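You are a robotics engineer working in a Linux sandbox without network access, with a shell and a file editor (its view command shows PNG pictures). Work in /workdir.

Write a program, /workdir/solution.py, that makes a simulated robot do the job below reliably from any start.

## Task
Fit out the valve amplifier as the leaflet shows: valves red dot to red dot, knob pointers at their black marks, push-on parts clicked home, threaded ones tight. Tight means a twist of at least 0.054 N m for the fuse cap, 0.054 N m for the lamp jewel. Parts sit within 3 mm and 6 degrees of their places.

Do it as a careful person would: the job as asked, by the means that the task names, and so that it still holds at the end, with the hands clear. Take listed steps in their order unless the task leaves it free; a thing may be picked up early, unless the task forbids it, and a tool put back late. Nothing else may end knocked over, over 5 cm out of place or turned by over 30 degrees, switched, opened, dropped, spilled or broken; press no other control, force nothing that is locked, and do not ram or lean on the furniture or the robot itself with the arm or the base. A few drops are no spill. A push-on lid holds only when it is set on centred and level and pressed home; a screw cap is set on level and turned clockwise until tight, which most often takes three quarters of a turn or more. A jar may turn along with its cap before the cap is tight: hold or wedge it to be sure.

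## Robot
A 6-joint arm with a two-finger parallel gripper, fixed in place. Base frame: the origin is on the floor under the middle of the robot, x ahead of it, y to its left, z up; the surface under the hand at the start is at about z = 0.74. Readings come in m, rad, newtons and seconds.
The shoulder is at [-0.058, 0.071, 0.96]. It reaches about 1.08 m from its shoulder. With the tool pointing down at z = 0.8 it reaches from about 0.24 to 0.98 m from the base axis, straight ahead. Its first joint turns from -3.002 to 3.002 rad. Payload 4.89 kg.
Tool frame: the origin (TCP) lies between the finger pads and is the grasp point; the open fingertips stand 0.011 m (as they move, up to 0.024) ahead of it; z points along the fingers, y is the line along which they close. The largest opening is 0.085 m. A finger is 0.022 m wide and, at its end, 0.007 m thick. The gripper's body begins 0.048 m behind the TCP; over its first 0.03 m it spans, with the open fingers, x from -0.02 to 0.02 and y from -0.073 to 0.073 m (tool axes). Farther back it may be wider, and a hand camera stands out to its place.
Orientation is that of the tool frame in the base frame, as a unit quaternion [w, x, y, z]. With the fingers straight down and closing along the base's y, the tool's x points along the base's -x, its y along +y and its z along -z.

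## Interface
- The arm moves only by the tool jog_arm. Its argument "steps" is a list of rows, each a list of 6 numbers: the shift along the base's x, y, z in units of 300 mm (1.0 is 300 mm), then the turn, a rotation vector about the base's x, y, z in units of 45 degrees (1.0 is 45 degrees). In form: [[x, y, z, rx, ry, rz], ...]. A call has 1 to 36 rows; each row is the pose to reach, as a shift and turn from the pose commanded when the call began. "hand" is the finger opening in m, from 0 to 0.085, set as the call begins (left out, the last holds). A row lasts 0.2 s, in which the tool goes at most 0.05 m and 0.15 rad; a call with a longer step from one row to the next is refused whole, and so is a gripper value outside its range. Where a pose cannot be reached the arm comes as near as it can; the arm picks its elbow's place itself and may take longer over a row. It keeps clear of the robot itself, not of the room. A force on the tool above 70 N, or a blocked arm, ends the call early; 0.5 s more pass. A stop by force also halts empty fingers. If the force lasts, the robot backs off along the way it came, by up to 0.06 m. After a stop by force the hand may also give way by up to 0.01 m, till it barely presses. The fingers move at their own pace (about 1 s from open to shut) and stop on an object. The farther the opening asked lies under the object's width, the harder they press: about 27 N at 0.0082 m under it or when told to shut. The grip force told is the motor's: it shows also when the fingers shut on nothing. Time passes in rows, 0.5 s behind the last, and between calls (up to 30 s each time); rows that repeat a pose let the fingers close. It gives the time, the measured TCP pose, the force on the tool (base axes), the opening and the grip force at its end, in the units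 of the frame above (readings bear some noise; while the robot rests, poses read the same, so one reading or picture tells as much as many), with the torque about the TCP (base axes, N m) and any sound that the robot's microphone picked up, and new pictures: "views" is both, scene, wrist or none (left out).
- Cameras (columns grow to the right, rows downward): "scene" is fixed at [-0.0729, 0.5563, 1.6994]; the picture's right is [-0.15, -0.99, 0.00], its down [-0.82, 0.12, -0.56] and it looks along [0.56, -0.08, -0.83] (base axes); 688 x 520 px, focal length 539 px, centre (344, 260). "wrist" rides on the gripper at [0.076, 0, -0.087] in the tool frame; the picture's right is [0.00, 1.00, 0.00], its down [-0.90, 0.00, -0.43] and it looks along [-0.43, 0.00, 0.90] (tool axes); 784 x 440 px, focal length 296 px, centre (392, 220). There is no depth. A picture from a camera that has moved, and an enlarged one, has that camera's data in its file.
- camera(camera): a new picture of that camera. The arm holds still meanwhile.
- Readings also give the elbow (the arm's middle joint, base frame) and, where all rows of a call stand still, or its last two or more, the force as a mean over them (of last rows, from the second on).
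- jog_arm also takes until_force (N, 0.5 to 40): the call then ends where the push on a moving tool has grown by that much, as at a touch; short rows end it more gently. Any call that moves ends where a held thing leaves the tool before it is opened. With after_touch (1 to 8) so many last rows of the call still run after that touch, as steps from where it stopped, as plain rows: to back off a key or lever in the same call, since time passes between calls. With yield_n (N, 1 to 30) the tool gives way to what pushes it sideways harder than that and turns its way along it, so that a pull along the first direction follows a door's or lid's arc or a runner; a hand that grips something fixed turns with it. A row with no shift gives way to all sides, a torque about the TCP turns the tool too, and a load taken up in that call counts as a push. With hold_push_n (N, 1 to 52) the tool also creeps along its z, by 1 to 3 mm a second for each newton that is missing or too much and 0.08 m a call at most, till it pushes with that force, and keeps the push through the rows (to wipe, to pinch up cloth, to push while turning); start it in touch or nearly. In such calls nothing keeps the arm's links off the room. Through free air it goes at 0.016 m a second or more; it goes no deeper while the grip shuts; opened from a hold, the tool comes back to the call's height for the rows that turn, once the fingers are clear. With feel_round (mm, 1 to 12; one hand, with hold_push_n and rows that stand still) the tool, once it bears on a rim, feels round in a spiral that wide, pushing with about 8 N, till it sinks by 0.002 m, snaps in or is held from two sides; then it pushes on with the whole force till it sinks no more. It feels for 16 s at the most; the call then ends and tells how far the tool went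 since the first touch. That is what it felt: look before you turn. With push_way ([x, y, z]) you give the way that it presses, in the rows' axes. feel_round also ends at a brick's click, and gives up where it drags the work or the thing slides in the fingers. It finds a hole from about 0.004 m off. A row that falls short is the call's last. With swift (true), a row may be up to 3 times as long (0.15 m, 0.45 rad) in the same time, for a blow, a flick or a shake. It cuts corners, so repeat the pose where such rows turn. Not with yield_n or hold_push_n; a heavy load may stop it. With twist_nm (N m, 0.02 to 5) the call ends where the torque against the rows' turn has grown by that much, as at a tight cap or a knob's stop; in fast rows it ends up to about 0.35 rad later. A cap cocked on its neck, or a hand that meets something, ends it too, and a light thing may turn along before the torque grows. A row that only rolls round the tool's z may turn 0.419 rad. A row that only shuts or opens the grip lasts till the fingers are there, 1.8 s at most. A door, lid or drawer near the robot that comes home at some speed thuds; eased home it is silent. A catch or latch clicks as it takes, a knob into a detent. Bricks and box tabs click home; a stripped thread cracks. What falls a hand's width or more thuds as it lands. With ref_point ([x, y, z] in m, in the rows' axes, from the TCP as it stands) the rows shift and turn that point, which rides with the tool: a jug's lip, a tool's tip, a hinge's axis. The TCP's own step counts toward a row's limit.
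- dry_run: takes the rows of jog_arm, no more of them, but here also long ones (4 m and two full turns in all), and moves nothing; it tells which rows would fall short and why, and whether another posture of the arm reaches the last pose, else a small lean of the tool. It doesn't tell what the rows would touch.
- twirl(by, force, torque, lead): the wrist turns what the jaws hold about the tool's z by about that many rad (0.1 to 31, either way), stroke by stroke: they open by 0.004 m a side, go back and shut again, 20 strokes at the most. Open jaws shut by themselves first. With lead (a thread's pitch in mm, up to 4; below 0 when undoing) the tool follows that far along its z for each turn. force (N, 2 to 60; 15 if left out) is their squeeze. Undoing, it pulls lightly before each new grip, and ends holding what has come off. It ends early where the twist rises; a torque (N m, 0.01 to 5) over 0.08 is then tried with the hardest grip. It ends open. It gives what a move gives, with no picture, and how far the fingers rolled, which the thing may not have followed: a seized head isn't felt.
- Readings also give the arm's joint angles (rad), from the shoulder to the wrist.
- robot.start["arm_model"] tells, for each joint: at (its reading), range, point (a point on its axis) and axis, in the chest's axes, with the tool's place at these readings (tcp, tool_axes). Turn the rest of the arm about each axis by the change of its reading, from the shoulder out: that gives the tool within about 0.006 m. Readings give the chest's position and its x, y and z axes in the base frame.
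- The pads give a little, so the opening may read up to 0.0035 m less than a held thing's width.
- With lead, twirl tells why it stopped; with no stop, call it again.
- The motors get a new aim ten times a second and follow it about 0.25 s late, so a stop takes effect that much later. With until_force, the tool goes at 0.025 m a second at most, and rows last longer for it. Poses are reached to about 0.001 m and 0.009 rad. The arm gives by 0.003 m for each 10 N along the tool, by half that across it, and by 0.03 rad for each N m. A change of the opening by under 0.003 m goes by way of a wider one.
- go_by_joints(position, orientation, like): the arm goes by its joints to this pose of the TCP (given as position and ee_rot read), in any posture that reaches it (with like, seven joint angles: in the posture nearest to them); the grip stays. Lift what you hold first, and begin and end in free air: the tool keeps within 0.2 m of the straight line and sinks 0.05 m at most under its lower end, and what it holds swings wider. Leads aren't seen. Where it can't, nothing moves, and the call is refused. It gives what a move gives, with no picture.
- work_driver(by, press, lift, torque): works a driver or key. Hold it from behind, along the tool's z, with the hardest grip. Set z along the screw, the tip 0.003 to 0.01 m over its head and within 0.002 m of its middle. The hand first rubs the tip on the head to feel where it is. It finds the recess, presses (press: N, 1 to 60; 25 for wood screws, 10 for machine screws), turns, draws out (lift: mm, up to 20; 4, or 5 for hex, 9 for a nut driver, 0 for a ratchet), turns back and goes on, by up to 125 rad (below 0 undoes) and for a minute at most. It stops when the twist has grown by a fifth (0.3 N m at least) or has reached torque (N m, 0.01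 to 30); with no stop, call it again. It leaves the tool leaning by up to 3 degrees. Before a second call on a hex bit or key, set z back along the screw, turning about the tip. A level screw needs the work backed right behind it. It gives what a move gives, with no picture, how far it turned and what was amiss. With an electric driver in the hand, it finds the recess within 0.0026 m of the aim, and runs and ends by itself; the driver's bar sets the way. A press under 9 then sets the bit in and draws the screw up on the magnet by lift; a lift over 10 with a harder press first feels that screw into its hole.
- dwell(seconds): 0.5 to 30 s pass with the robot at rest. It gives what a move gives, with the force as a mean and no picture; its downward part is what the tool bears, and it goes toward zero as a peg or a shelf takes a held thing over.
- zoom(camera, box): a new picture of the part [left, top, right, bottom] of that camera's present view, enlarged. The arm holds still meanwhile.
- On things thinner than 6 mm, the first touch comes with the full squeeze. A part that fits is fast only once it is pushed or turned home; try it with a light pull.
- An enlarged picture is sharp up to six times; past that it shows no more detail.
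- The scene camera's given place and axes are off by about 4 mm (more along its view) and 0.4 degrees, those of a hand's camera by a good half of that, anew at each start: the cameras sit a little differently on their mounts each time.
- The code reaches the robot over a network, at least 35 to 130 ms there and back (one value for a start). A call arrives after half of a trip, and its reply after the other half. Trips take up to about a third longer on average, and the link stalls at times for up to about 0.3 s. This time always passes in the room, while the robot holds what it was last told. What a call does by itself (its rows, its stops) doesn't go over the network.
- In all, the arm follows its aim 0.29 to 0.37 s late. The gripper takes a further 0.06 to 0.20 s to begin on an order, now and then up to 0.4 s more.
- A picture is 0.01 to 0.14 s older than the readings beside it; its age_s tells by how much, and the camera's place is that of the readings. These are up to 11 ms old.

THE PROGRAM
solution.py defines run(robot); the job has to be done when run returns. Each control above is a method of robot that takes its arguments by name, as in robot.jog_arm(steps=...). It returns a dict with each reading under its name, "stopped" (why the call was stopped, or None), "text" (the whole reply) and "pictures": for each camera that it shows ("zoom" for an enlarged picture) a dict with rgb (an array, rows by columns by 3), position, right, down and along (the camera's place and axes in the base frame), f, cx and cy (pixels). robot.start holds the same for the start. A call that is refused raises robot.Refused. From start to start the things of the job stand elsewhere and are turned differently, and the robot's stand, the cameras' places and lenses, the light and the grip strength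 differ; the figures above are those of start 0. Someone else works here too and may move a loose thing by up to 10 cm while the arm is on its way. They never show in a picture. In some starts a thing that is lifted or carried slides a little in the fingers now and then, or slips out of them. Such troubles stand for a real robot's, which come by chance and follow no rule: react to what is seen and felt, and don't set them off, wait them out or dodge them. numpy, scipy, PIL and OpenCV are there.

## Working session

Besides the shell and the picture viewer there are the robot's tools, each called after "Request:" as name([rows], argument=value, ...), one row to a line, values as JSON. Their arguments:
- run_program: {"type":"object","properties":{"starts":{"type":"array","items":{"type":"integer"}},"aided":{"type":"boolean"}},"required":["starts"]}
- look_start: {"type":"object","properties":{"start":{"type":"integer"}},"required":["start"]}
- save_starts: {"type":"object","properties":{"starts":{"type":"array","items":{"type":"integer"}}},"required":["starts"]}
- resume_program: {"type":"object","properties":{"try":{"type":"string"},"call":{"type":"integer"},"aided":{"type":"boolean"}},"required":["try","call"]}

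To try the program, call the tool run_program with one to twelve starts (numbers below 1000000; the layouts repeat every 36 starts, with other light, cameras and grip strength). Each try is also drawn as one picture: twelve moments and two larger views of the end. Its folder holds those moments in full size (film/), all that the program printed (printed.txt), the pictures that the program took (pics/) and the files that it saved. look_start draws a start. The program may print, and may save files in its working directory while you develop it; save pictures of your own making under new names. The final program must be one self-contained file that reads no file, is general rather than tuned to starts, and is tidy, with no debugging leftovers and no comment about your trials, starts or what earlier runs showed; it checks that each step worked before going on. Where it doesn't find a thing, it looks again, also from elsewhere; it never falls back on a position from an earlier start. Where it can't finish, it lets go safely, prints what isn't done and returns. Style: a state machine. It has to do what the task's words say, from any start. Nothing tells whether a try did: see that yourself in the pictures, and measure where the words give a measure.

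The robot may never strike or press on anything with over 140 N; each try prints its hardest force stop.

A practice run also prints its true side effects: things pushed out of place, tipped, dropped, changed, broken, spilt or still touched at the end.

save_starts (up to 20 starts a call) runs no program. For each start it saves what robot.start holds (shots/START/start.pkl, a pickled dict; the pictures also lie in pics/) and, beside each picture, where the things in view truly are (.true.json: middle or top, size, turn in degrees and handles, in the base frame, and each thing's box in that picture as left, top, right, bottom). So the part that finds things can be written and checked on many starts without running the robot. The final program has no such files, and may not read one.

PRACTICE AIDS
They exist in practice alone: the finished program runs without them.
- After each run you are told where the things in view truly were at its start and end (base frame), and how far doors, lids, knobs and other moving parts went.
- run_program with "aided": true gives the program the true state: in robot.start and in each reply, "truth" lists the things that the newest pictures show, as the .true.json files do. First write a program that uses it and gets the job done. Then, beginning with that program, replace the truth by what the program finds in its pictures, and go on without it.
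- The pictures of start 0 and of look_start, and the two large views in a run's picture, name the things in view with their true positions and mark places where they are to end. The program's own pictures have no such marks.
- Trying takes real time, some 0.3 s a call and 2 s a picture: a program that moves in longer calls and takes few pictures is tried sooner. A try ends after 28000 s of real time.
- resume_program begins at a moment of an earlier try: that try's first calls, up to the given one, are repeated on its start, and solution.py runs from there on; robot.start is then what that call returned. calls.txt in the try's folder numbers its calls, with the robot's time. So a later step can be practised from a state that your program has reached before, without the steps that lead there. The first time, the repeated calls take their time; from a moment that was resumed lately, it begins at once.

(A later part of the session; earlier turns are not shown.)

Request:
run_program(starts=[109,112,115,116,117,121,123,125,130,138,140,142], aided=true)

```text
start 109: the program ran to its end; ended at 1134 s after 608 calls; force stops 0; side effects: none; picture: runs/014_start109/film.png
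truly, at the start (base frame, m): amplifier chassis middle [0.608, -0.467, 0.805], turned -138.0 degrees; small valve middle [0.705, -0.121, 0.766], turned -8.0 degrees; valve shield middle [0.891, -0.138, 0.769], turned -4.0 degrees; small valve middle [0.829, -0.155, 0.766], turned -163.0 degrees; valve shield middle [0.638, -0.205, 0.769], turned 14.0 degrees; small valve middle [0.836, -0.205, 0.766], turned 38.0 degrees; valve shield middle [0.758, -0.079, 0.769], turned -116.0 degrees; output valve middle [0.4, -0.611, 0.788], turned -165.0 degrees; output valve middle [0.475, -0.728, 0.782], turned -169.0 degrees; rectifier valve middle [0.331, -0.495, 0.756], turned -75.0 degrees; pointer knob middle [0.213, -0.653, 0.748], turned 26.0 degrees; pointer knob middle [0.31, -0.663, 0.748], turned -17.0 degrees; pointer knob middle [0.419, -0.802, 0.748], turned -125.0 degrees; fuse cap middle [0.551, -0.257, 0.751], turned 43.0 degrees; lamp jewel middle [0.454, -0.359, 0.749], turned 19.0 degrees; valve holder middle [0.808, -0.273, 0.753], turned -128.0 degrees
truly, at the end (base frame, m): amplifier chassis middle [0.608, -0.466, 0.805], turned -138.0 degrees; small valve middle [0.68, -0.39, 0.826], turned -139.0 degrees; valve shield middle [0.639, -0.427, 0.831], turned -137.0 degrees; small valve middle [0.639, -0.427, 0.826], turned -138.0 degrees; valve shield middle [0.721, -0.354, 0.832], turned -69.0 degrees; small valve middle [0.721, -0.354, 0.826], turned -133.0 degrees; valve shield middle [0.68, -0.39, 0.832], turned -7.0 degrees; output valve middle [0.587, -0.474, 0.841], turned -138.0 degrees; output valve middle [0.539, -0.517, 0.841], turned -138.0 degrees; rectifier valve middle [0.491, -0.561, 0.85], turned -138.0 degrees; pointer knob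 middle [0.58, -0.403, 0.809], turned -138.0 degrees; pointer knob middle [0.662, -0.329, 0.809], turned -138.0 degrees; pointer knob middle [0.621, -0.366, 0.809], turned -138.0 degrees; fuse cap middle [0.506, -0.466, 0.823], turned -78.0 degrees; lamp jewel middle [0.45, -0.516, 0.812], turned -18.0 degrees; valve holder middle [0.4, -0.611, 0.753], turned -135.0 degrees

start 112: the program ran to its end; ended at 1223 s after 632 calls; force stops 0; side effects: none; picture: runs/014_start112/film.png
truly, at the start (base frame, m): amplifier chassis middle [0.679, -0.321, 0.805], turned -3.0 degrees; small valve middle [0.551, -0.065, 0.766], turned -131.0 degrees; valve shield middle [0.632, -0.145, 0.769], turned -89.0 degrees; small valve middle [0.615, -0.013, 0.766], turned -176.0 degrees; valve shield middle [0.596, 0.114, 0.769], turned -60.0 degrees; small valve middle [0.73, -0.048, 0.766], turned 22.0 degrees; valve shield middle [0.662, 0.225, 0.769], turned 156.0 degrees; output valve middle [0.652, -0.488, 0.788], turned -123.0 degrees; output valve middle [0.894, -0.476, 0.782], turned 24.0 degrees; rectifier valve middle [0.59, -0.484, 0.797], turned -78.0 degrees; pointer knob middle [0.498, -0.665, 0.748], turned 59.0 degrees; pointer knob middle [0.741, -0.584, 0.748], turned 143.0 degrees; pointer knob middle [0.856, -0.544, 0.748], turned -7.0 degrees; fuse cap middle [0.846, -0.602, 0.751], turned 14.0 degrees; lamp jewel middle [0.647, -0.58, 0.749], turned -151.0 degrees; valve holder middle [0.619, 0.026, 0.753], turned -96.0 degrees
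truly, at the end (base frame, m): amplifier chassis middle [0.679, -0.321, 0.805], turned -3.0 degrees; small valve middle [0.519, -0.321, 0.826], turned -3.0 degrees; valve shield middle [0.519, -0.321, 0.831], turned 77.0 degrees; small valve middle [0.574, -0.324, 0.826], turned -3.0 degrees; valve shield middle [0.574, -0.324, 0.831], turned 57.0 degrees; small valve middle [0.629, -0.327, 0.826], turned -3.0 degrees; valve shield middle [0.629, -0.327, 0.831], turned 48.0 degrees; output valve middle [0.699, -0.33, 0.841], turned -3.0 degrees; output valve middle [0.763, -0.334, 0.841], turned -3.0 degrees; rectifier valve middle [0.828, -0.337, 0.85], turned -3.0 degrees; pointer knob middle [0.599, -0.383, 0.809], turned -3.0 degrees; pointer knob middle [0.544, -0.38, 0.809], turned -3.0 degrees; pointer knob middle [0.654, -0.386, 0.809], turned -3.0 degrees; fuse cap middle [0.75, -0.393, 0.823], turned 107.0 degrees; lamp jewel middle [0.825, -0.397, 0.812], turned -63.0 degrees; valve holder middle [0.652, -0.488, 0.753], turned -94.0 degrees

start 115: the program ran to its end; ended at 508 s after 267 calls; force stops 0; side effects: va shield0 is still touched; picture: runs/014_start115/film.png
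truly, at the start (base frame, m): amplifier chassis middle [0.844, -0.048, 0.805], turned 169.0 degrees; small valve middle [0.677, 0.206, 0.766], turned 164.0 degrees; valve shield middle [0.653, 0.403, 0.769], turned -13.0 degrees; small valve middle [0.703, 0.356, 0.766], turned 48.0 degrees; valve shield middle [0.544, 0.296, 0.769], turned 131.0 degrees; small valve middle [0.741, 0.227, 0.75], turned -11.0 degrees; valve shield middle [0.773, 0.396, 0.769], turned 27.0 degrees; output valve middle [0.726, -0.25, 0.788], turned -123.0 degrees; output valve middle [0.79, -0.302, 0.782], turned -162.0 degrees; rectifier valve middle [0.557, -0.286, 0.756], turned -100.0 degrees; pointer knob middle [0.685, -0.337, 0.748], turned -99.0 degrees; pointer knob middle [0.769, -0.363, 0.748], turned 178.0 degrees; pointer knob middle [0.689, -0.417, 0.748], turned -132.0 degrees; fuse cap middle [0.542, -0.197, 0.751], turned -179.0 degrees; lamp jewel middle [0.549, -0.38, 0.749], turned -107.0 degrees
truly, at the end (base frame, m): amplifier chassis middle [0.844, -0.048, 0.805], turned 169.0 degrees; small valve middle [1.003, -0.07, 0.826], turned 169.0 degrees; valve shield middle [0.948, -0.055, 0.893], turned -149.0 degrees; valve shield middle [0.952, -0.064, 0.844], turned -60.0 degrees; small valve middle [0.895, -0.049, 0.826], turned 168.0 degrees; valve shield middle [1.003, -0.07, 0.831], turned 41.0 degrees; output valve middle [0.726, -0.25, 0.788], turned -123.0 degrees; output valve middle [0.79, -0.302, 0.782], turned -162.0 degrees; rectifier valve middle [0.557, -0.286, 0.756], turned -100.0 degrees; pointer knob middle [0.685, -0.337, 0.748], turned -99.0 degrees; pointer knob middle [0.769, -0.363, 0.748], turned 178.0 degrees; pointer knob middle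 [0.689, -0.417, 0.748], turned -132.0 degrees; fuse cap middle [0.542, -0.197, 0.751], turned -179.0 degrees; lamp jewel middle [0.549, -0.38, 0.749], turned -107.0 degrees; valve holder middle [0.726, -0.25, 0.753], turned -93.0 degrees; leaflet middle [0.976, 0.316, 0.873], turned -90.0 degrees
Not done: valve shield
Not done: valve shield
Not done: output valve
Not done: output valve
Not done: rectifier valve
Not done: glass fuse
Not done: fuse cap
Not done: lamp jewel
Not done: pointer knob
Not done: pointer knob
Not done: pointer knob

start 116: the program ran to its end; ended at 368 s after 366 calls; force stops 0; side effects: none; picture: runs/014_start116/film.png
truly, at the start (base frame, m): amplifier chassis middle [0.853, -0.196, 0.805], turned -95.0 degrees; small valve middle [0.708, -0.024, 0.766], turned -101.0 degrees; valve shield middle [0.651, 0.163, 0.769], turned 15.0 degrees; small valve middle [0.819, 0.101, 0.779], turned -131.0 degrees; valve shield middle [0.668, 0.097, 0.769], turned 93.0 degrees; small valve middle [0.89, 0.06, 0.766], turned 135.0 degrees; valve shield middle [0.704, 0.177, 0.769], turned 56.0 degrees; output valve middle [0.766, -0.548, 0.782], turned 64.0 degrees; output valve middle [0.958, -0.519, 0.782], turned 123.0 degrees; rectifier valve middle [0.763, -0.456, 0.797], turned -73.0 degrees; pointer knob middle [0.639, -0.496, 0.748], turned 105.0 degrees; pointer knob middle [0.708, -0.621, 0.748], turned 46.0 degrees; pointer knob middle [0.864, -0.568, 0.748], turned -52.0 degrees; fuse cap middle [0.63, -0.299, 0.751], turned -88.0 degrees; lamp jewel middle [0.636, -0.584, 0.749], turned -28.0 degrees
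truly, at the end (base frame, m): amplifier chassis middle [0.853, -0.196, 0.805], turned -95.0 degrees; small valve middle [0.708, -0.024, 0.766], turned -101.0 degrees; valve shield middle [0.651, 0.163, 0.769], turned 15.0 degrees; small valve middle [0.819, 0.101, 0.779], turned -131.0 degrees; valve shield middle [0.668, 0.097, 0.769], turned 93.0 degrees; small valve middle [0.86, -0.036, 0.826], turned -95.0 degrees; valve shield middle [0.704, 0.177, 0.769], turned 56.0 degrees; output valve middle [0.958, -0.519, 0.782], turned 123.0 degrees; rectifier valve middle [0.763, -0.456, 0.797], turned -73.0 degrees; fuse cap middle [0.63, -0.299, 0.751], turned -88.0 degrees
ast):
  File "solution.py", line 1247, in run
    try: job.run()
         ~~~~~~~^^
  File "solution.py", line 919, in run
    state = state()
  File "solution.py", line 1139, in recover
    self.undone.append(self.todo.pop(0))
                       ~~~~~~~~~~~~~^^^
IndexError: pop from empty list

start 117: the program ran to its end; ended at 1122 s after 563 calls; force stops 0; side effects: none; picture: runs/014_start117/film.png
truly, at the start (base frame, m): amplifier chassis middle [0.634, 0.386, 0.805], turned 118.0 degrees; small valve middle [0.377, 0.561, 0.766], turned -48.0 degrees; valve shield middle [0.319, 0.525, 0.769], turned -29.0 degrees; small valve middle [0.393, 0.675, 0.766], turned 73.0 degrees; valve shield middle [0.25, 0.603, 0.769], turned 28.0 degrees; small valve middle [0.455, 0.669, 0.766], turned 41.0 degrees; valve shield middle [0.412, 0.737, 0.769], turned 37.0 degrees; output valve middle [0.813, 0.18, 0.788], turned -78.0 degrees; output valve middle [0.937, 0.296, 0.782], turned -3.0 degrees; rectifier valve middle [0.767, 0.138, 0.797], turned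 -33.0 degrees; pointer knob middle [0.945, 0.216, 0.748], turned -50.0 degrees; pointer knob middle [0.857, 0.082, 0.748], turned 19.0 degrees; pointer knob middle [0.989, 0.395, 0.748], turned -43.0 degrees; fuse cap middle [1.007, 0.14, 0.751], turned 68.0 degrees; lamp jewel middle [0.96, 0.167, 0.749], turned 29.0 degrees
truly, at the end (base frame, m): amplifier chassis middle [0.634, 0.386, 0.805], turned 118.0 degrees; valve shield middle [0.715, 0.248, 0.831], turned 148.0 degrees; small valve middle [0.664, 0.346, 0.826], turned 118.0 degrees; valve shield middle [0.664, 0.346, 0.831], turned 147.0 degrees; small valve middle [0.689, 0.297, 0.826], turned 117.0 degrees; valve shield middle [0.689, 0.297, 0.831], turned 177.0 degrees; output valve middle [0.632, 0.408, 0.841], turned 118.0 degrees; output valve middle [0.602, 0.465, 0.841], turned 118.0 degrees; rectifier valve middle [0.571, 0.523, 0.85], turned 118.0 degrees; pointer knob middle [0.753, 0.3, 0.809], turned 118.0 degrees; pointer knob middle [0.702, 0.397, 0.809], turned 118.0 degrees; pointer knob middle [0.728, 0.349, 0.809], turned 117.0 degrees; fuse cap middle [0.659, 0.484, 0.823], turned -116.0 degrees; lamp jewel middle [0.625, 0.551, 0.812], turned -76.0 degrees; valve holder middle [0.473, 0.609, 0.753], turned -45.0 degrees; valve holder middle [0.813, 0.18, 0.753], turned -48.0 degrees

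start 121: the program ran to its end; ended at 1315 s after 711 calls; force stops 0; side effects: none; picture: runs/014_start121/film.png
truly, at the start (base frame, m): amplifier chassis middle [0.251, 0.75, 0.805], turned -103.0 degrees; small valve middle [-0.049, 0.539, 0.766], turned -92.0 degrees; valve shield middle [0.049, 0.53, 0.769], turned 93.0 degrees; small valve middle [-0.15, 0.574, 0.766], turned 172.0 degrees; valve shield middle [0.033, 0.582, 0.769], turned 164.0 degrees; small valve middle [-0.017, 0.717, 0.766], turned -161.0 degrees; valve shield middle [0.029, 0.663, 0.769], turned 28.0 degrees; output valve middle [0.449, 0.665, 0.788], turned -30.0 degrees; output valve middle [0.449, 0.727, 0.788], turned 45.0 degrees; rectifier valve middle [0.451, 0.533, 0.756], turned -102.0 degrees; pointer knob middle [0.541, 0.564, 0.748], turned 175.0 degrees; pointer knob middle [0.611, 0.809, 0.748], turned 132.0 degrees; pointer knob middle [0.456, 0.871, 0.748], turned 58.0 degrees; fuse cap middle [0.542, 0.621, 0.751], turned -169.0 degrees; lamp jewel middle [0.521, 0.475, 0.749], turned -3.0 degrees
truly, at the end (base frame, m): amplifier chassis middle [0.251, 0.75, 0.805], turned -103.0 degrees; small valve middle [0.268, 0.854, 0.826], turned -103.0 degrees; valve shield middle [0.255, 0.801, 0.832], turned 15.0 degrees; small valve middle [0.255, 0.801, 0.826], turned -104.0 degrees; valve shield middle [0.267, 0.854, 0.832], turned -98.0 degrees; small valve middle [0.28, 0.907, 0.826], turned -109.0 degrees; valve shield middle [0.28, 0.907, 0.831], turned 77.0 degrees; output valve middle [0.223, 0.669, 0.841], turned -103.0 degrees; output valve middle [0.238, 0.732, 0.841], turned -103.0 degrees; rectifier valve middle [0.451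, 0.533, 0.756], turned -102.0 degrees; pointer knob middle [0.192, 0.787, 0.809], turned -104.0 degrees; pointer knob middle [0.205, 0.84, 0.809], turned -103.0 degrees; pointer knob middle [0.217, 0.894, 0.809], turned -104.0 degrees; fuse cap middle [0.167, 0.693, 0.823], turned 11.0 degrees; lamp jewel middle [0.15, 0.62, 0.812], turned 57.0 degrees; valve holder middle [0.449, 0.666, 0.753], turned 0.0 degrees
Not done: rectifier valve

start 123: the program ran to its end; ended at 1214 s after 634 calls; force stops 0; side effects: none; picture: runs/014_start123/film.png
truly, at the start (base frame, m): amplifier chassis middle [0.695, -0.391, 0.805], turned -175.0 degrees; small valve middle [0.446, -0.083, 0.766], turned -138.0 degrees; valve shield middle [0.504, 0.075, 0.769], turned -18.0 degrees; small valve middle [0.537, 0.002, 0.766], turned -89.0 degrees; valve shield middle [0.525, -0.215, 0.769], turned -131.0 degrees; small valve middle [0.687, -0.048, 0.766], turned 47.0 degrees; valve shield middle [0.671, 0.121, 0.769], turned 48.0 degrees; output valve middle [0.581, -0.585, 0.788], turned -125.0 degrees; output valve middle [0.642, -0.59, 0.788], turned -50.0 degrees; rectifier valve middle [0.437, -0.668, 0.756], turned -155.0 degrees; pointer knob middle [0.608, -0.686, 0.748], turned 167.0 degrees; pointer knob middle [0.553, -0.73, 0.748], turned -101.0 degrees; pointer knob middle [0.669, -0.723, 0.748], turned -127.0 degrees; fuse cap middle [0.738, -0.713, 0.751], turned -131.0 degrees; lamp jewel middle [0.552, -0.671, 0.749], turned -17.0 degrees; valve holder middle [0.532, -0.118, 0.753], turned -82.0 degrees
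truly, at the end (base frame, m): amplifier chassis middle [0.695, -0.391, 0.805], turned -175.0 degrees; small valve middle [0.799, -0.374, 0.826], turned -175.0 degrees; valve shield middle [0.745, -0.379, 0.831], turned -125.0 degrees; small valve middle [0.744, -0.379, 0.827], turned 178.0 degrees; valve shield middle [0.854, -0.369, 0.831], turned -45.0 degrees; small valve middle [0.854, -0.369, 0.826], turned -175.0 degrees; valve shield middle [0.799, -0.374, 0.832], turned -46.0 degrees; output valve middle [0.61, -0.391, 0.841], turned -175.0 degrees; output valve middle [0.675, -0.385, 0.841], turned -175.0 degrees; rectifier valve middle [0.545, -0.396, 0.85], turned -175.0 degrees; pointer knob middle [0.821, -0.314, 0.809], turned -175.0 degrees; pointer knob middle [0.712, -0.324, 0.809], turned -175.0 degrees; pointer knob middle [0.766, -0.319, 0.809], turned -175.0 degrees; fuse cap middle [0.615, -0.33, 0.823], turned 168.0 degrees; lamp jewel middle [0.54, -0.337, 0.812], turned -111.0 degrees; valve holder middle [0.581, -0.585, 0.753], turned -95.0 degrees

start 125: the program ran to its end; ended at 1169 s after 614 calls; force stops 0; side effects: none; picture: runs/014_start125/film.png
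truly, at the start (base frame, m): amplifier chassis middle [0.852, -0.047, 0.805], turned -87.0 degrees; small valve middle [0.66, 0.269, 0.766], turned 58.0 degrees; valve shield middle [0.666, 0.168, 0.769], turned -116.0 degrees; small valve middle [0.779, 0.291, 0.766], turned 179.0 degrees; valve shield middle [0.906, 0.356, 0.769], turned 34.0 degrees; small valve middle [0.844, 0.266, 0.766], turned 36.0 degrees; valve shield middle [0.75, 0.413, 0.769], turned -133.0 degrees; output valve middle [0.815, -0.299, 0.788], turned -120.0 degrees; output valve middle [0.877, -0.299, 0.788], turned -45.0 degrees; rectifier valve middle [0.66, -0.333, 0.756], turned 39.0 degrees; pointer knob middle [0.625, -0.418, 0.748], turned 3.0 degrees; pointer knob middle [0.819, -0.42, 0.748], turned 129.0 degrees; pointer knob middle [0.978, -0.435, 0.748], turned 84.0 degrees; fuse cap middle [0.661, -0.084, 0.751], turned -178.0 degrees; lamp jewel middle [0.733, -0.368, 0.749], turned 108.0 degrees
truly, at the end (base frame, m): amplifier chassis middle [0.852, -0.047, 0.805], turned -87.0 degrees; small valve middle [0.841, 0.002, 0.826], turned -86.0 degrees; valve shield middle [0.836, 0.112, 0.831], turned -57.0 degrees; small valve middle [0.839, 0.057, 0.826], turned -88.0 degrees; valve shield middle [0.839, 0.057, 0.831], turned 33.0 degrees; small valve middle [0.836, 0.112, 0.826], turned -84.0 degrees; valve shield middle [0.841, 0.002, 0.832], turned -52.0 degrees; output valve middle [0.845, -0.068, 0.841], turned -87.0 degrees; output valve middle [0.848, -0.133, 0.841], turned -87.0 degrees; rectifier valve middle [0.852, -0.198, 0.85], turned -87.0 degrees; pointer knob middle [0.782, 0.026, 0.809], turned -87.0 degrees; pointer knob middle [0.779, 0.081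, 0.809], turned -87.0 degrees; pointer knob middle [0.785, -0.029, 0.809], turned -87.0 degrees; fuse cap middle [0.788, -0.126, 0.823], turned -28.0 degrees; lamp jewel middle [0.792, -0.201, 0.812], turned -27.0 degrees; valve holder middle [0.815, -0.299, 0.753], turned -90.0 degrees

start 130: the program ran to its end; ended at 1440 s after 811 calls; force stops 0; side effects: none; picture: runs/014_start130/film.png
truly, at the start (base frame, m): amplifier chassis middle [0.836, -0.26, 0.805], turned 2.0 degrees; small valve middle [0.581, 0.173, 0.766], turned -12.0 degrees; valve shield middle [0.548, 0.222, 0.769], turned 15.0 degrees; small valve middle [0.649, 0.02, 0.779], turned -124.0 degrees; valve shield middle [0.651, 0.127, 0.769], turned -167.0 degrees; small valve middle [0.728, 0.149, 0.766], turned -20.0 degrees; valve shield middle [0.81, 0.066, 0.769], turned -124.0 degrees; output valve middle [0.798, -0.426, 0.788], turned -133.0 degrees; output valve middle [0.858, -0.44, 0.788], turned -58.0 degrees; rectifier valve middle [0.738, -0.412, 0.797], turned -88.0 degrees; pointer knob middle [0.558, -0.615, 0.748], turned -39.0 degrees; pointer knob middle [0.716, -0.533, 0.748], turned -113.0 degrees; pointer knob middle [0.782, -0.536, 0.748], turned 25.0 degrees; fuse cap middle [0.618, -0.61, 0.751], turned -86.0 degrees; lamp jewel middle [0.659, -0.418, 0.749], turned -24.0 degrees; valve holder middle [0.669, 0.023, 0.753], turned -84.0 degrees
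truly, at the end (base frame, m): amplifier chassis middle [0.836, -0.261, 0.805], turned 2.0 degrees; small valve middle [0.786, -0.27, 0.826], turned 2.0 degrees; valve shield middle [0.786, -0.27, 0.831], turned 22.0 degrees; small valve middle [0.676, -0.274, 0.826], turned 2.0 degrees; valve shield middle [0.731, -0.272, 0.831], turned 51.0 degrees; small valve middle [0.731, -0.272, 0.826], turned 2.0 degrees; valve shield middle [0.676, -0.274, 0.831], turned -9.0 degrees; output valve middle [0.856, -0.268, 0.841], turned 2.0 degrees; output valve middle [0.921, -0.266, 0.841], turned 2.0 degrees; rectifier valve middle [0.986, -0.264, 0.85], turned 2.0 degrees; pointer knob middle [0.816, -0.327, 0.809], turned 2.0 degrees; pointer knob middle [0.706, -0.331, 0.809], turned 2.0 degrees; pointer knob middle [0.761, -0.329, 0.809], turned 2.0 degrees; fuse cap middle [0.913, -0.326, 0.823], turned -79.0 degrees; lamp jewel middle [0.988, -0.324, 0.812], turned 0.0 degrees; valve holder middle [0.798, -0.426, 0.753], turned -103.0 degrees

start 138: the program ran to its end; ended at 1092 s after 606 calls; force stops 0; side effects: none; picture: runs/014_start138/film.png
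truly, at the start (base frame, m): amplifier chassis middle [0.631, 0.335, 0.805], turned -48.0 degrees; small valve middle [0.369, 0.441, 0.779], turned -21.0 degrees; valve shield middle [0.334, 0.557, 0.769], turned 175.0 degrees; small valve middle [0.405, 0.475, 0.779], turned -86.0 degrees; valve shield middle [0.371, 0.599, 0.769], turned 93.0 degrees; small valve middle [0.532, 0.59, 0.766], turned 106.0 degrees; valve shield middle [0.433, 0.694, 0.769], turned -54.0 degrees; output valve middle [0.847, 0.182, 0.788], turned -69.0 degrees; output valve middle [0.946, 0.144, 0.782], turned 105.0 degrees; rectifier valve middle [0.808, 0.134, 0.797], turned -24.0 degrees; pointer knob middle [0.895, -0.071, 0.748], turned -179.0 degrees; pointer knob middle [0.881, 0.008, 0.748], turned 56.0 degrees; pointer knob middle [1.022, 0.155, 0.748], turned -8.0 degrees; fuse cap middle [0.505, 0.233, 0.751], turned 17.0 degrees; lamp jewel middle [0.595, 0.137, 0.749], turned 84.0 degrees; valve holder middle [0.42, 0.489, 0.753], turned -46.0 degrees
truly, at the end (base frame, m): amplifier chassis middle [0.63, 0.335, 0.805], turned -48.0 degrees; small valve middle [0.591, 0.367, 0.826], turned -49.0 degrees; valve shield middle [0.554, 0.408, 0.831], turned 12.0 degrees; small valve middle [0.518, 0.449, 0.826], turned -49.0 degrees; valve shield middle [0.518, 0.449, 0.831], turned 12.0 degrees; small valve middle [0.554, 0.408, 0.826], turned -47.0 degrees; valve shield middle [0.591, 0.367, 0.831], turned -138.0 degrees; output valve middle [0.638, 0.315, 0.841], turned -48.0 degrees; output valve middle [0.681, 0.266, 0.841], turned -48.0 degrees; rectifier valve middle [0.725, 0.218, 0.85], turned -48.0 degrees; pointer knob middle [0.567, 0.307, 0.809], turned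 -48.0 degrees; pointer knob middle [0.493, 0.389, 0.809], turned -48.0 degrees; pointer knob middle [0.53, 0.348, 0.809], turned -48.0 degrees; fuse cap middle [0.63, 0.234, 0.823], turned 32.0 degrees; lamp jewel middle [0.68, 0.178, 0.812], turned 42.0 degrees; valve holder middle [0.847, 0.182, 0.753], turned -39.0 degrees

start 140: the program ran to its end; ended at 1133 s after 662 calls; force stops 0; side effects: none; picture: runs/014_start140/film.png
truly, at the start (base frame, m): amplifier chassis middle [0.72, 0.023, 0.805], turned -75.0 degrees; glass fuse middle [0.793, 0.37, 0.76], turned -66.0 degrees; small valve middle [0.576, 0.28, 0.766], turned -25.0 degrees; valve shield middle [0.537, 0.143, 0.769], turned 120.0 degrees; small valve middle [0.706, 0.331, 0.779], turned -106.0 degrees; valve shield middle [0.678, 0.478, 0.769], turned 93.0 degrees; small valve middle [0.752, 0.351, 0.779], turned -6.0 degrees; valve shield middle [0.605, 0.507, 0.769], turned -54.0 degrees; output valve middle [0.723, -0.24, 0.788], turned -119.0 degrees; output valve middle [0.76, -0.324, 0.782], turned -60.0 degrees; rectifier valve middle [0.628, -0.322, 0.756], turned 22.0 degrees; pointer knob middle [0.685, -0.469, 0.748], turned 95.0 degrees; pointer knob middle [0.77, -0.401, 0.748], turned -119.0 degrees; pointer knob middle [0.931, -0.344, 0.748], turned -15.0 degrees; fuse cap middle [0.54, -0.206, 0.751], turned 15.0 degrees; lamp jewel middle [0.527, 0.007, 0.749], turned -19.0 degrees
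truly, at the end (base frame, m): amplifier chassis middle [0.72, 0.023, 0.805], turned -75.0 degrees; small valve middle [0.671, 0.175, 0.826], turned -83.0 degrees; valve shield middle [0.671, 0.175, 0.831], turned -126.0 degrees; small valve middle [0.685, 0.122, 0.826], turned -74.0 degrees; valve shield middle [0.685, 0.122, 0.831], turned 25.0 degrees; small valve middle [0.7, 0.069, 0.826], turned -76.0 degrees; valve shield middle [0.699, 0.069, 0.831], turned 16.0 degrees; output valve middle [0.717, 0.001, 0.841], turned -75.0 degrees; output valve middle [0.734, -0.061, 0.841], turned -75.0 degrees; rectifier valve middle [0.628, -0.322, 0.756], turned 22.0 degrees; pointer knob middle [0.651, 0.027, 0.809], turned -75.0 degrees; pointer knob middle [0.622, 0.133, 0.809], turned -75.0 degrees; pointer knob middle [0.636, 0.08, 0.809], turned -75.0 degrees; fuse cap middle [0.674, -0.067, 0.823], turned -64.0 degrees; lamp jewel middle [0.693, -0.14, 0.812], turned -65.0 degrees; valve holder middle [0.723, -0.24, 0.753], turned -89.0 degrees
Not done: rectifier valve

start 142: the program ran to its end; ended at 755 s after 489 calls; force stops 0; side effects: none; picture: runs/014_start142/film.png
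truly, at the start (base frame, m): amplifier chassis middle [0.875, -0.142, 0.805], turned -11.0 degrees; small valve middle [0.596, 0.169, 0.766], turned 170.0 degrees; valve shield middle [0.674, 0.382, 0.769], turned -178.0 degrees; small valve middle [0.728, 0.25, 0.766], turned -111.0 degrees; valve shield middle [0.668, 0.255, 0.769], turned -9.0 degrees; small valve middle [0.774, 0.285, 0.766], turned 150.0 degrees; valve shield middle [0.696, 0.319, 0.769], turned 152.0 degrees; output valve middle [0.748, -0.335, 0.788], turned -118.0 degrees; output valve middle [0.81, -0.333, 0.788], turned -43.0 degrees; rectifier valve middle [0.588, -0.262, 0.756], turned -101.0 degrees; pointer knob middle [0.692, -0.434, 0.748], turned -140.0 degrees; pointer knob middle [0.568, -0.407, 0.748], turned 94.0 degrees; pointer knob middle [0.817, -0.418, 0.748], turned -1.0 degrees; fuse cap middle [0.526, -0.285, 0.751], turned 116.0 degrees; lamp jewel middle [0.614, -0.06, 0.749], turned 82.0 degrees; valve holder middle [0.612, 0.109, 0.753], turned -87.0 degrees
truly, at the end (base frame, m): amplifier chassis middle [0.875, -0.142, 0.805], turned -11.0 degrees; valve shield middle [0.824, -0.14, 0.831], turned 109.0 degrees; small valve middle [0.77, -0.129, 0.826], turned -12.0 degrees; valve shield middle [0.717, -0.119, 0.831], turned 38.0 degrees; small valve middle [0.824, -0.14, 0.826], turned -12.0 degrees; valve shield middle [0.77, -0.129, 0.831], turned -11.0 degrees; output valve middle [0.957, -0.167, 0.841], turned -15.0 degrees; output valve middle [0.893, -0.154, 0.841], turned -12.0 degrees; rectifier valve middle [1.02, -0.179, 0.85], turned -11.0 degrees; pointer knob middle [0.692, -0.434, 0.748], turned -140.0 degrees; pointer knob middle [0.568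, -0.407, 0.748], turned 94.0 degrees; pointer knob middle [0.817, -0.418, 0.748], turned -1.0 degrees; fuse cap middle [0.526, -0.285, 0.751], turned 116.0 degrees; lamp jewel middle [0.614, -0.06, 0.749], turned 82.0 degrees
ast):
  File "solution.py", line 1247, in run
    try: job.run()
         ~~~~~~~^^
  File "solution.py", line 919, in run
    state = state()
  File "solution.py", line 1139, in recover
    self.undone.append(self.todo.pop(0))
                       ~~~~~~~~~~~~~^^^
IndexError: pop from empty list
```

```bash
cd /workdir && ls -la dev dev/src && wc -l dev/src/*
```

```text
dev:
total 176
drwxr-xr-x  3 agent agent  4096 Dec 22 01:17 .
drwxr-xr-x 10 agent agent  4096 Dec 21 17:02 ..
-rw-r--r--  1 agent agent  1428 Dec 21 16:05 base0.py
-rwxr-xr-x  1 agent agent   206 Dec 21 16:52 build.sh
-rw-r--r--  1 agent agent  1849 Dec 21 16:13 calib0.pkl
-rw-r--r--  1 agent agent  2796 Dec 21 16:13 calib0.py
-rw-r--r--  1 agent agent  1752 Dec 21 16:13 circ0.py
-rw-r--r--  1 agent agent  4010 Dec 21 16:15 exp1.py
-rw-r--r--  1 agent agent  4350 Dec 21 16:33 exp2.py
-rw-r--r--  1 agent agent  1264 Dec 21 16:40 exp3.py
-rw-r--r--  1 agent agent  1120 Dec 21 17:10 expA.py
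-rw-r--r--  1 agent agent  3939 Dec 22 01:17 expB.py
-rw-r--r--  1 agent agent   951 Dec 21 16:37 hand0.py
-rw-r--r--  1 agent agent   144 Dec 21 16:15 known.py
-rw-r--r--  1 agent agent  1439 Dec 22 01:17 layout.py
-rw-r--r--  1 agent agent 55427 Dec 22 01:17 lib.py
-rw-r--r--  1 agent agent  2322 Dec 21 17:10 load.py
-rw-r--r--  1 agent agent     0 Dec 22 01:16 log.txt
-rw-r--r--  1 agent agent   674 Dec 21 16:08 mont.py
-rw-r--r--  1 agent agent   757 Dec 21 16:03 overview.py
-rw-r--r--  1 agent agent  1269 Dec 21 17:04 plan_test.py
-rw-r--r--  1 agent agent  2498 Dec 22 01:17 rec.py
-rw-r--r--  1 agent agent  1825 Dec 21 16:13 rect0.py
drwxr-xr-x  2 agent agent  4096 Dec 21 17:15 src
-rw-r--r--  1 agent agent   324 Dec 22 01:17 sub.py
-rw-r--r--  1 agent agent   657 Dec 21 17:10 t_easel.py
-rw-r--r--  1 agent agent   551 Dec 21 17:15 t_stage.py
-rw-r--r--  1 agent agent  1053 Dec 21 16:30 table0.py
-rw-r--r--  1 agent agent  1490 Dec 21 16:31 table1.py
-rw-r--r--  1 agent agent  1910 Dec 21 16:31 table2.py
-rw-r--r--  1 agent agent  2116 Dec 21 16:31 tables.pkl

dev/src:
total 76
drwxr-xr-x 2 agent agent  4096 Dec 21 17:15 .
drwxr-xr-x 3 agent agent  4096 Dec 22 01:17 ..
-rw-r--r-- 1 agent agent  3237 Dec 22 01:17 00_head.py
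-rw-r--r-- 1 agent agent  5354 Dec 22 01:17 10_geometry.py
-rw-r--r-- 1 agent agent  5369 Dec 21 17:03 20_world.py
-rw-r--r-- 1 agent agent 11722 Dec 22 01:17 30_plan.py
-rw-r--r-- 1 agent agent  3815 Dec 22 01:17 40_arm.py
-rw-r--r-- 1 agent agent  9594 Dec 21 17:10 50_view.py
-rw-r--r-- 1 agent agent  5176 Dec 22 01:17 70_eyes.py
-rw-r--r-- 1 agent agent 11160 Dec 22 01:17 80_job.py
   65 dev/src/00_head.py
  131 dev/src/10_geometry.py
  112 dev/src/20_world.py
  219 dev/src/30_plan.py
   83 dev/src/40_arm.py
  189 dev/src/50_view.py
   96 dev/src/70_eyes.py
  251 dev/src/80_job.py
 1146 total
```

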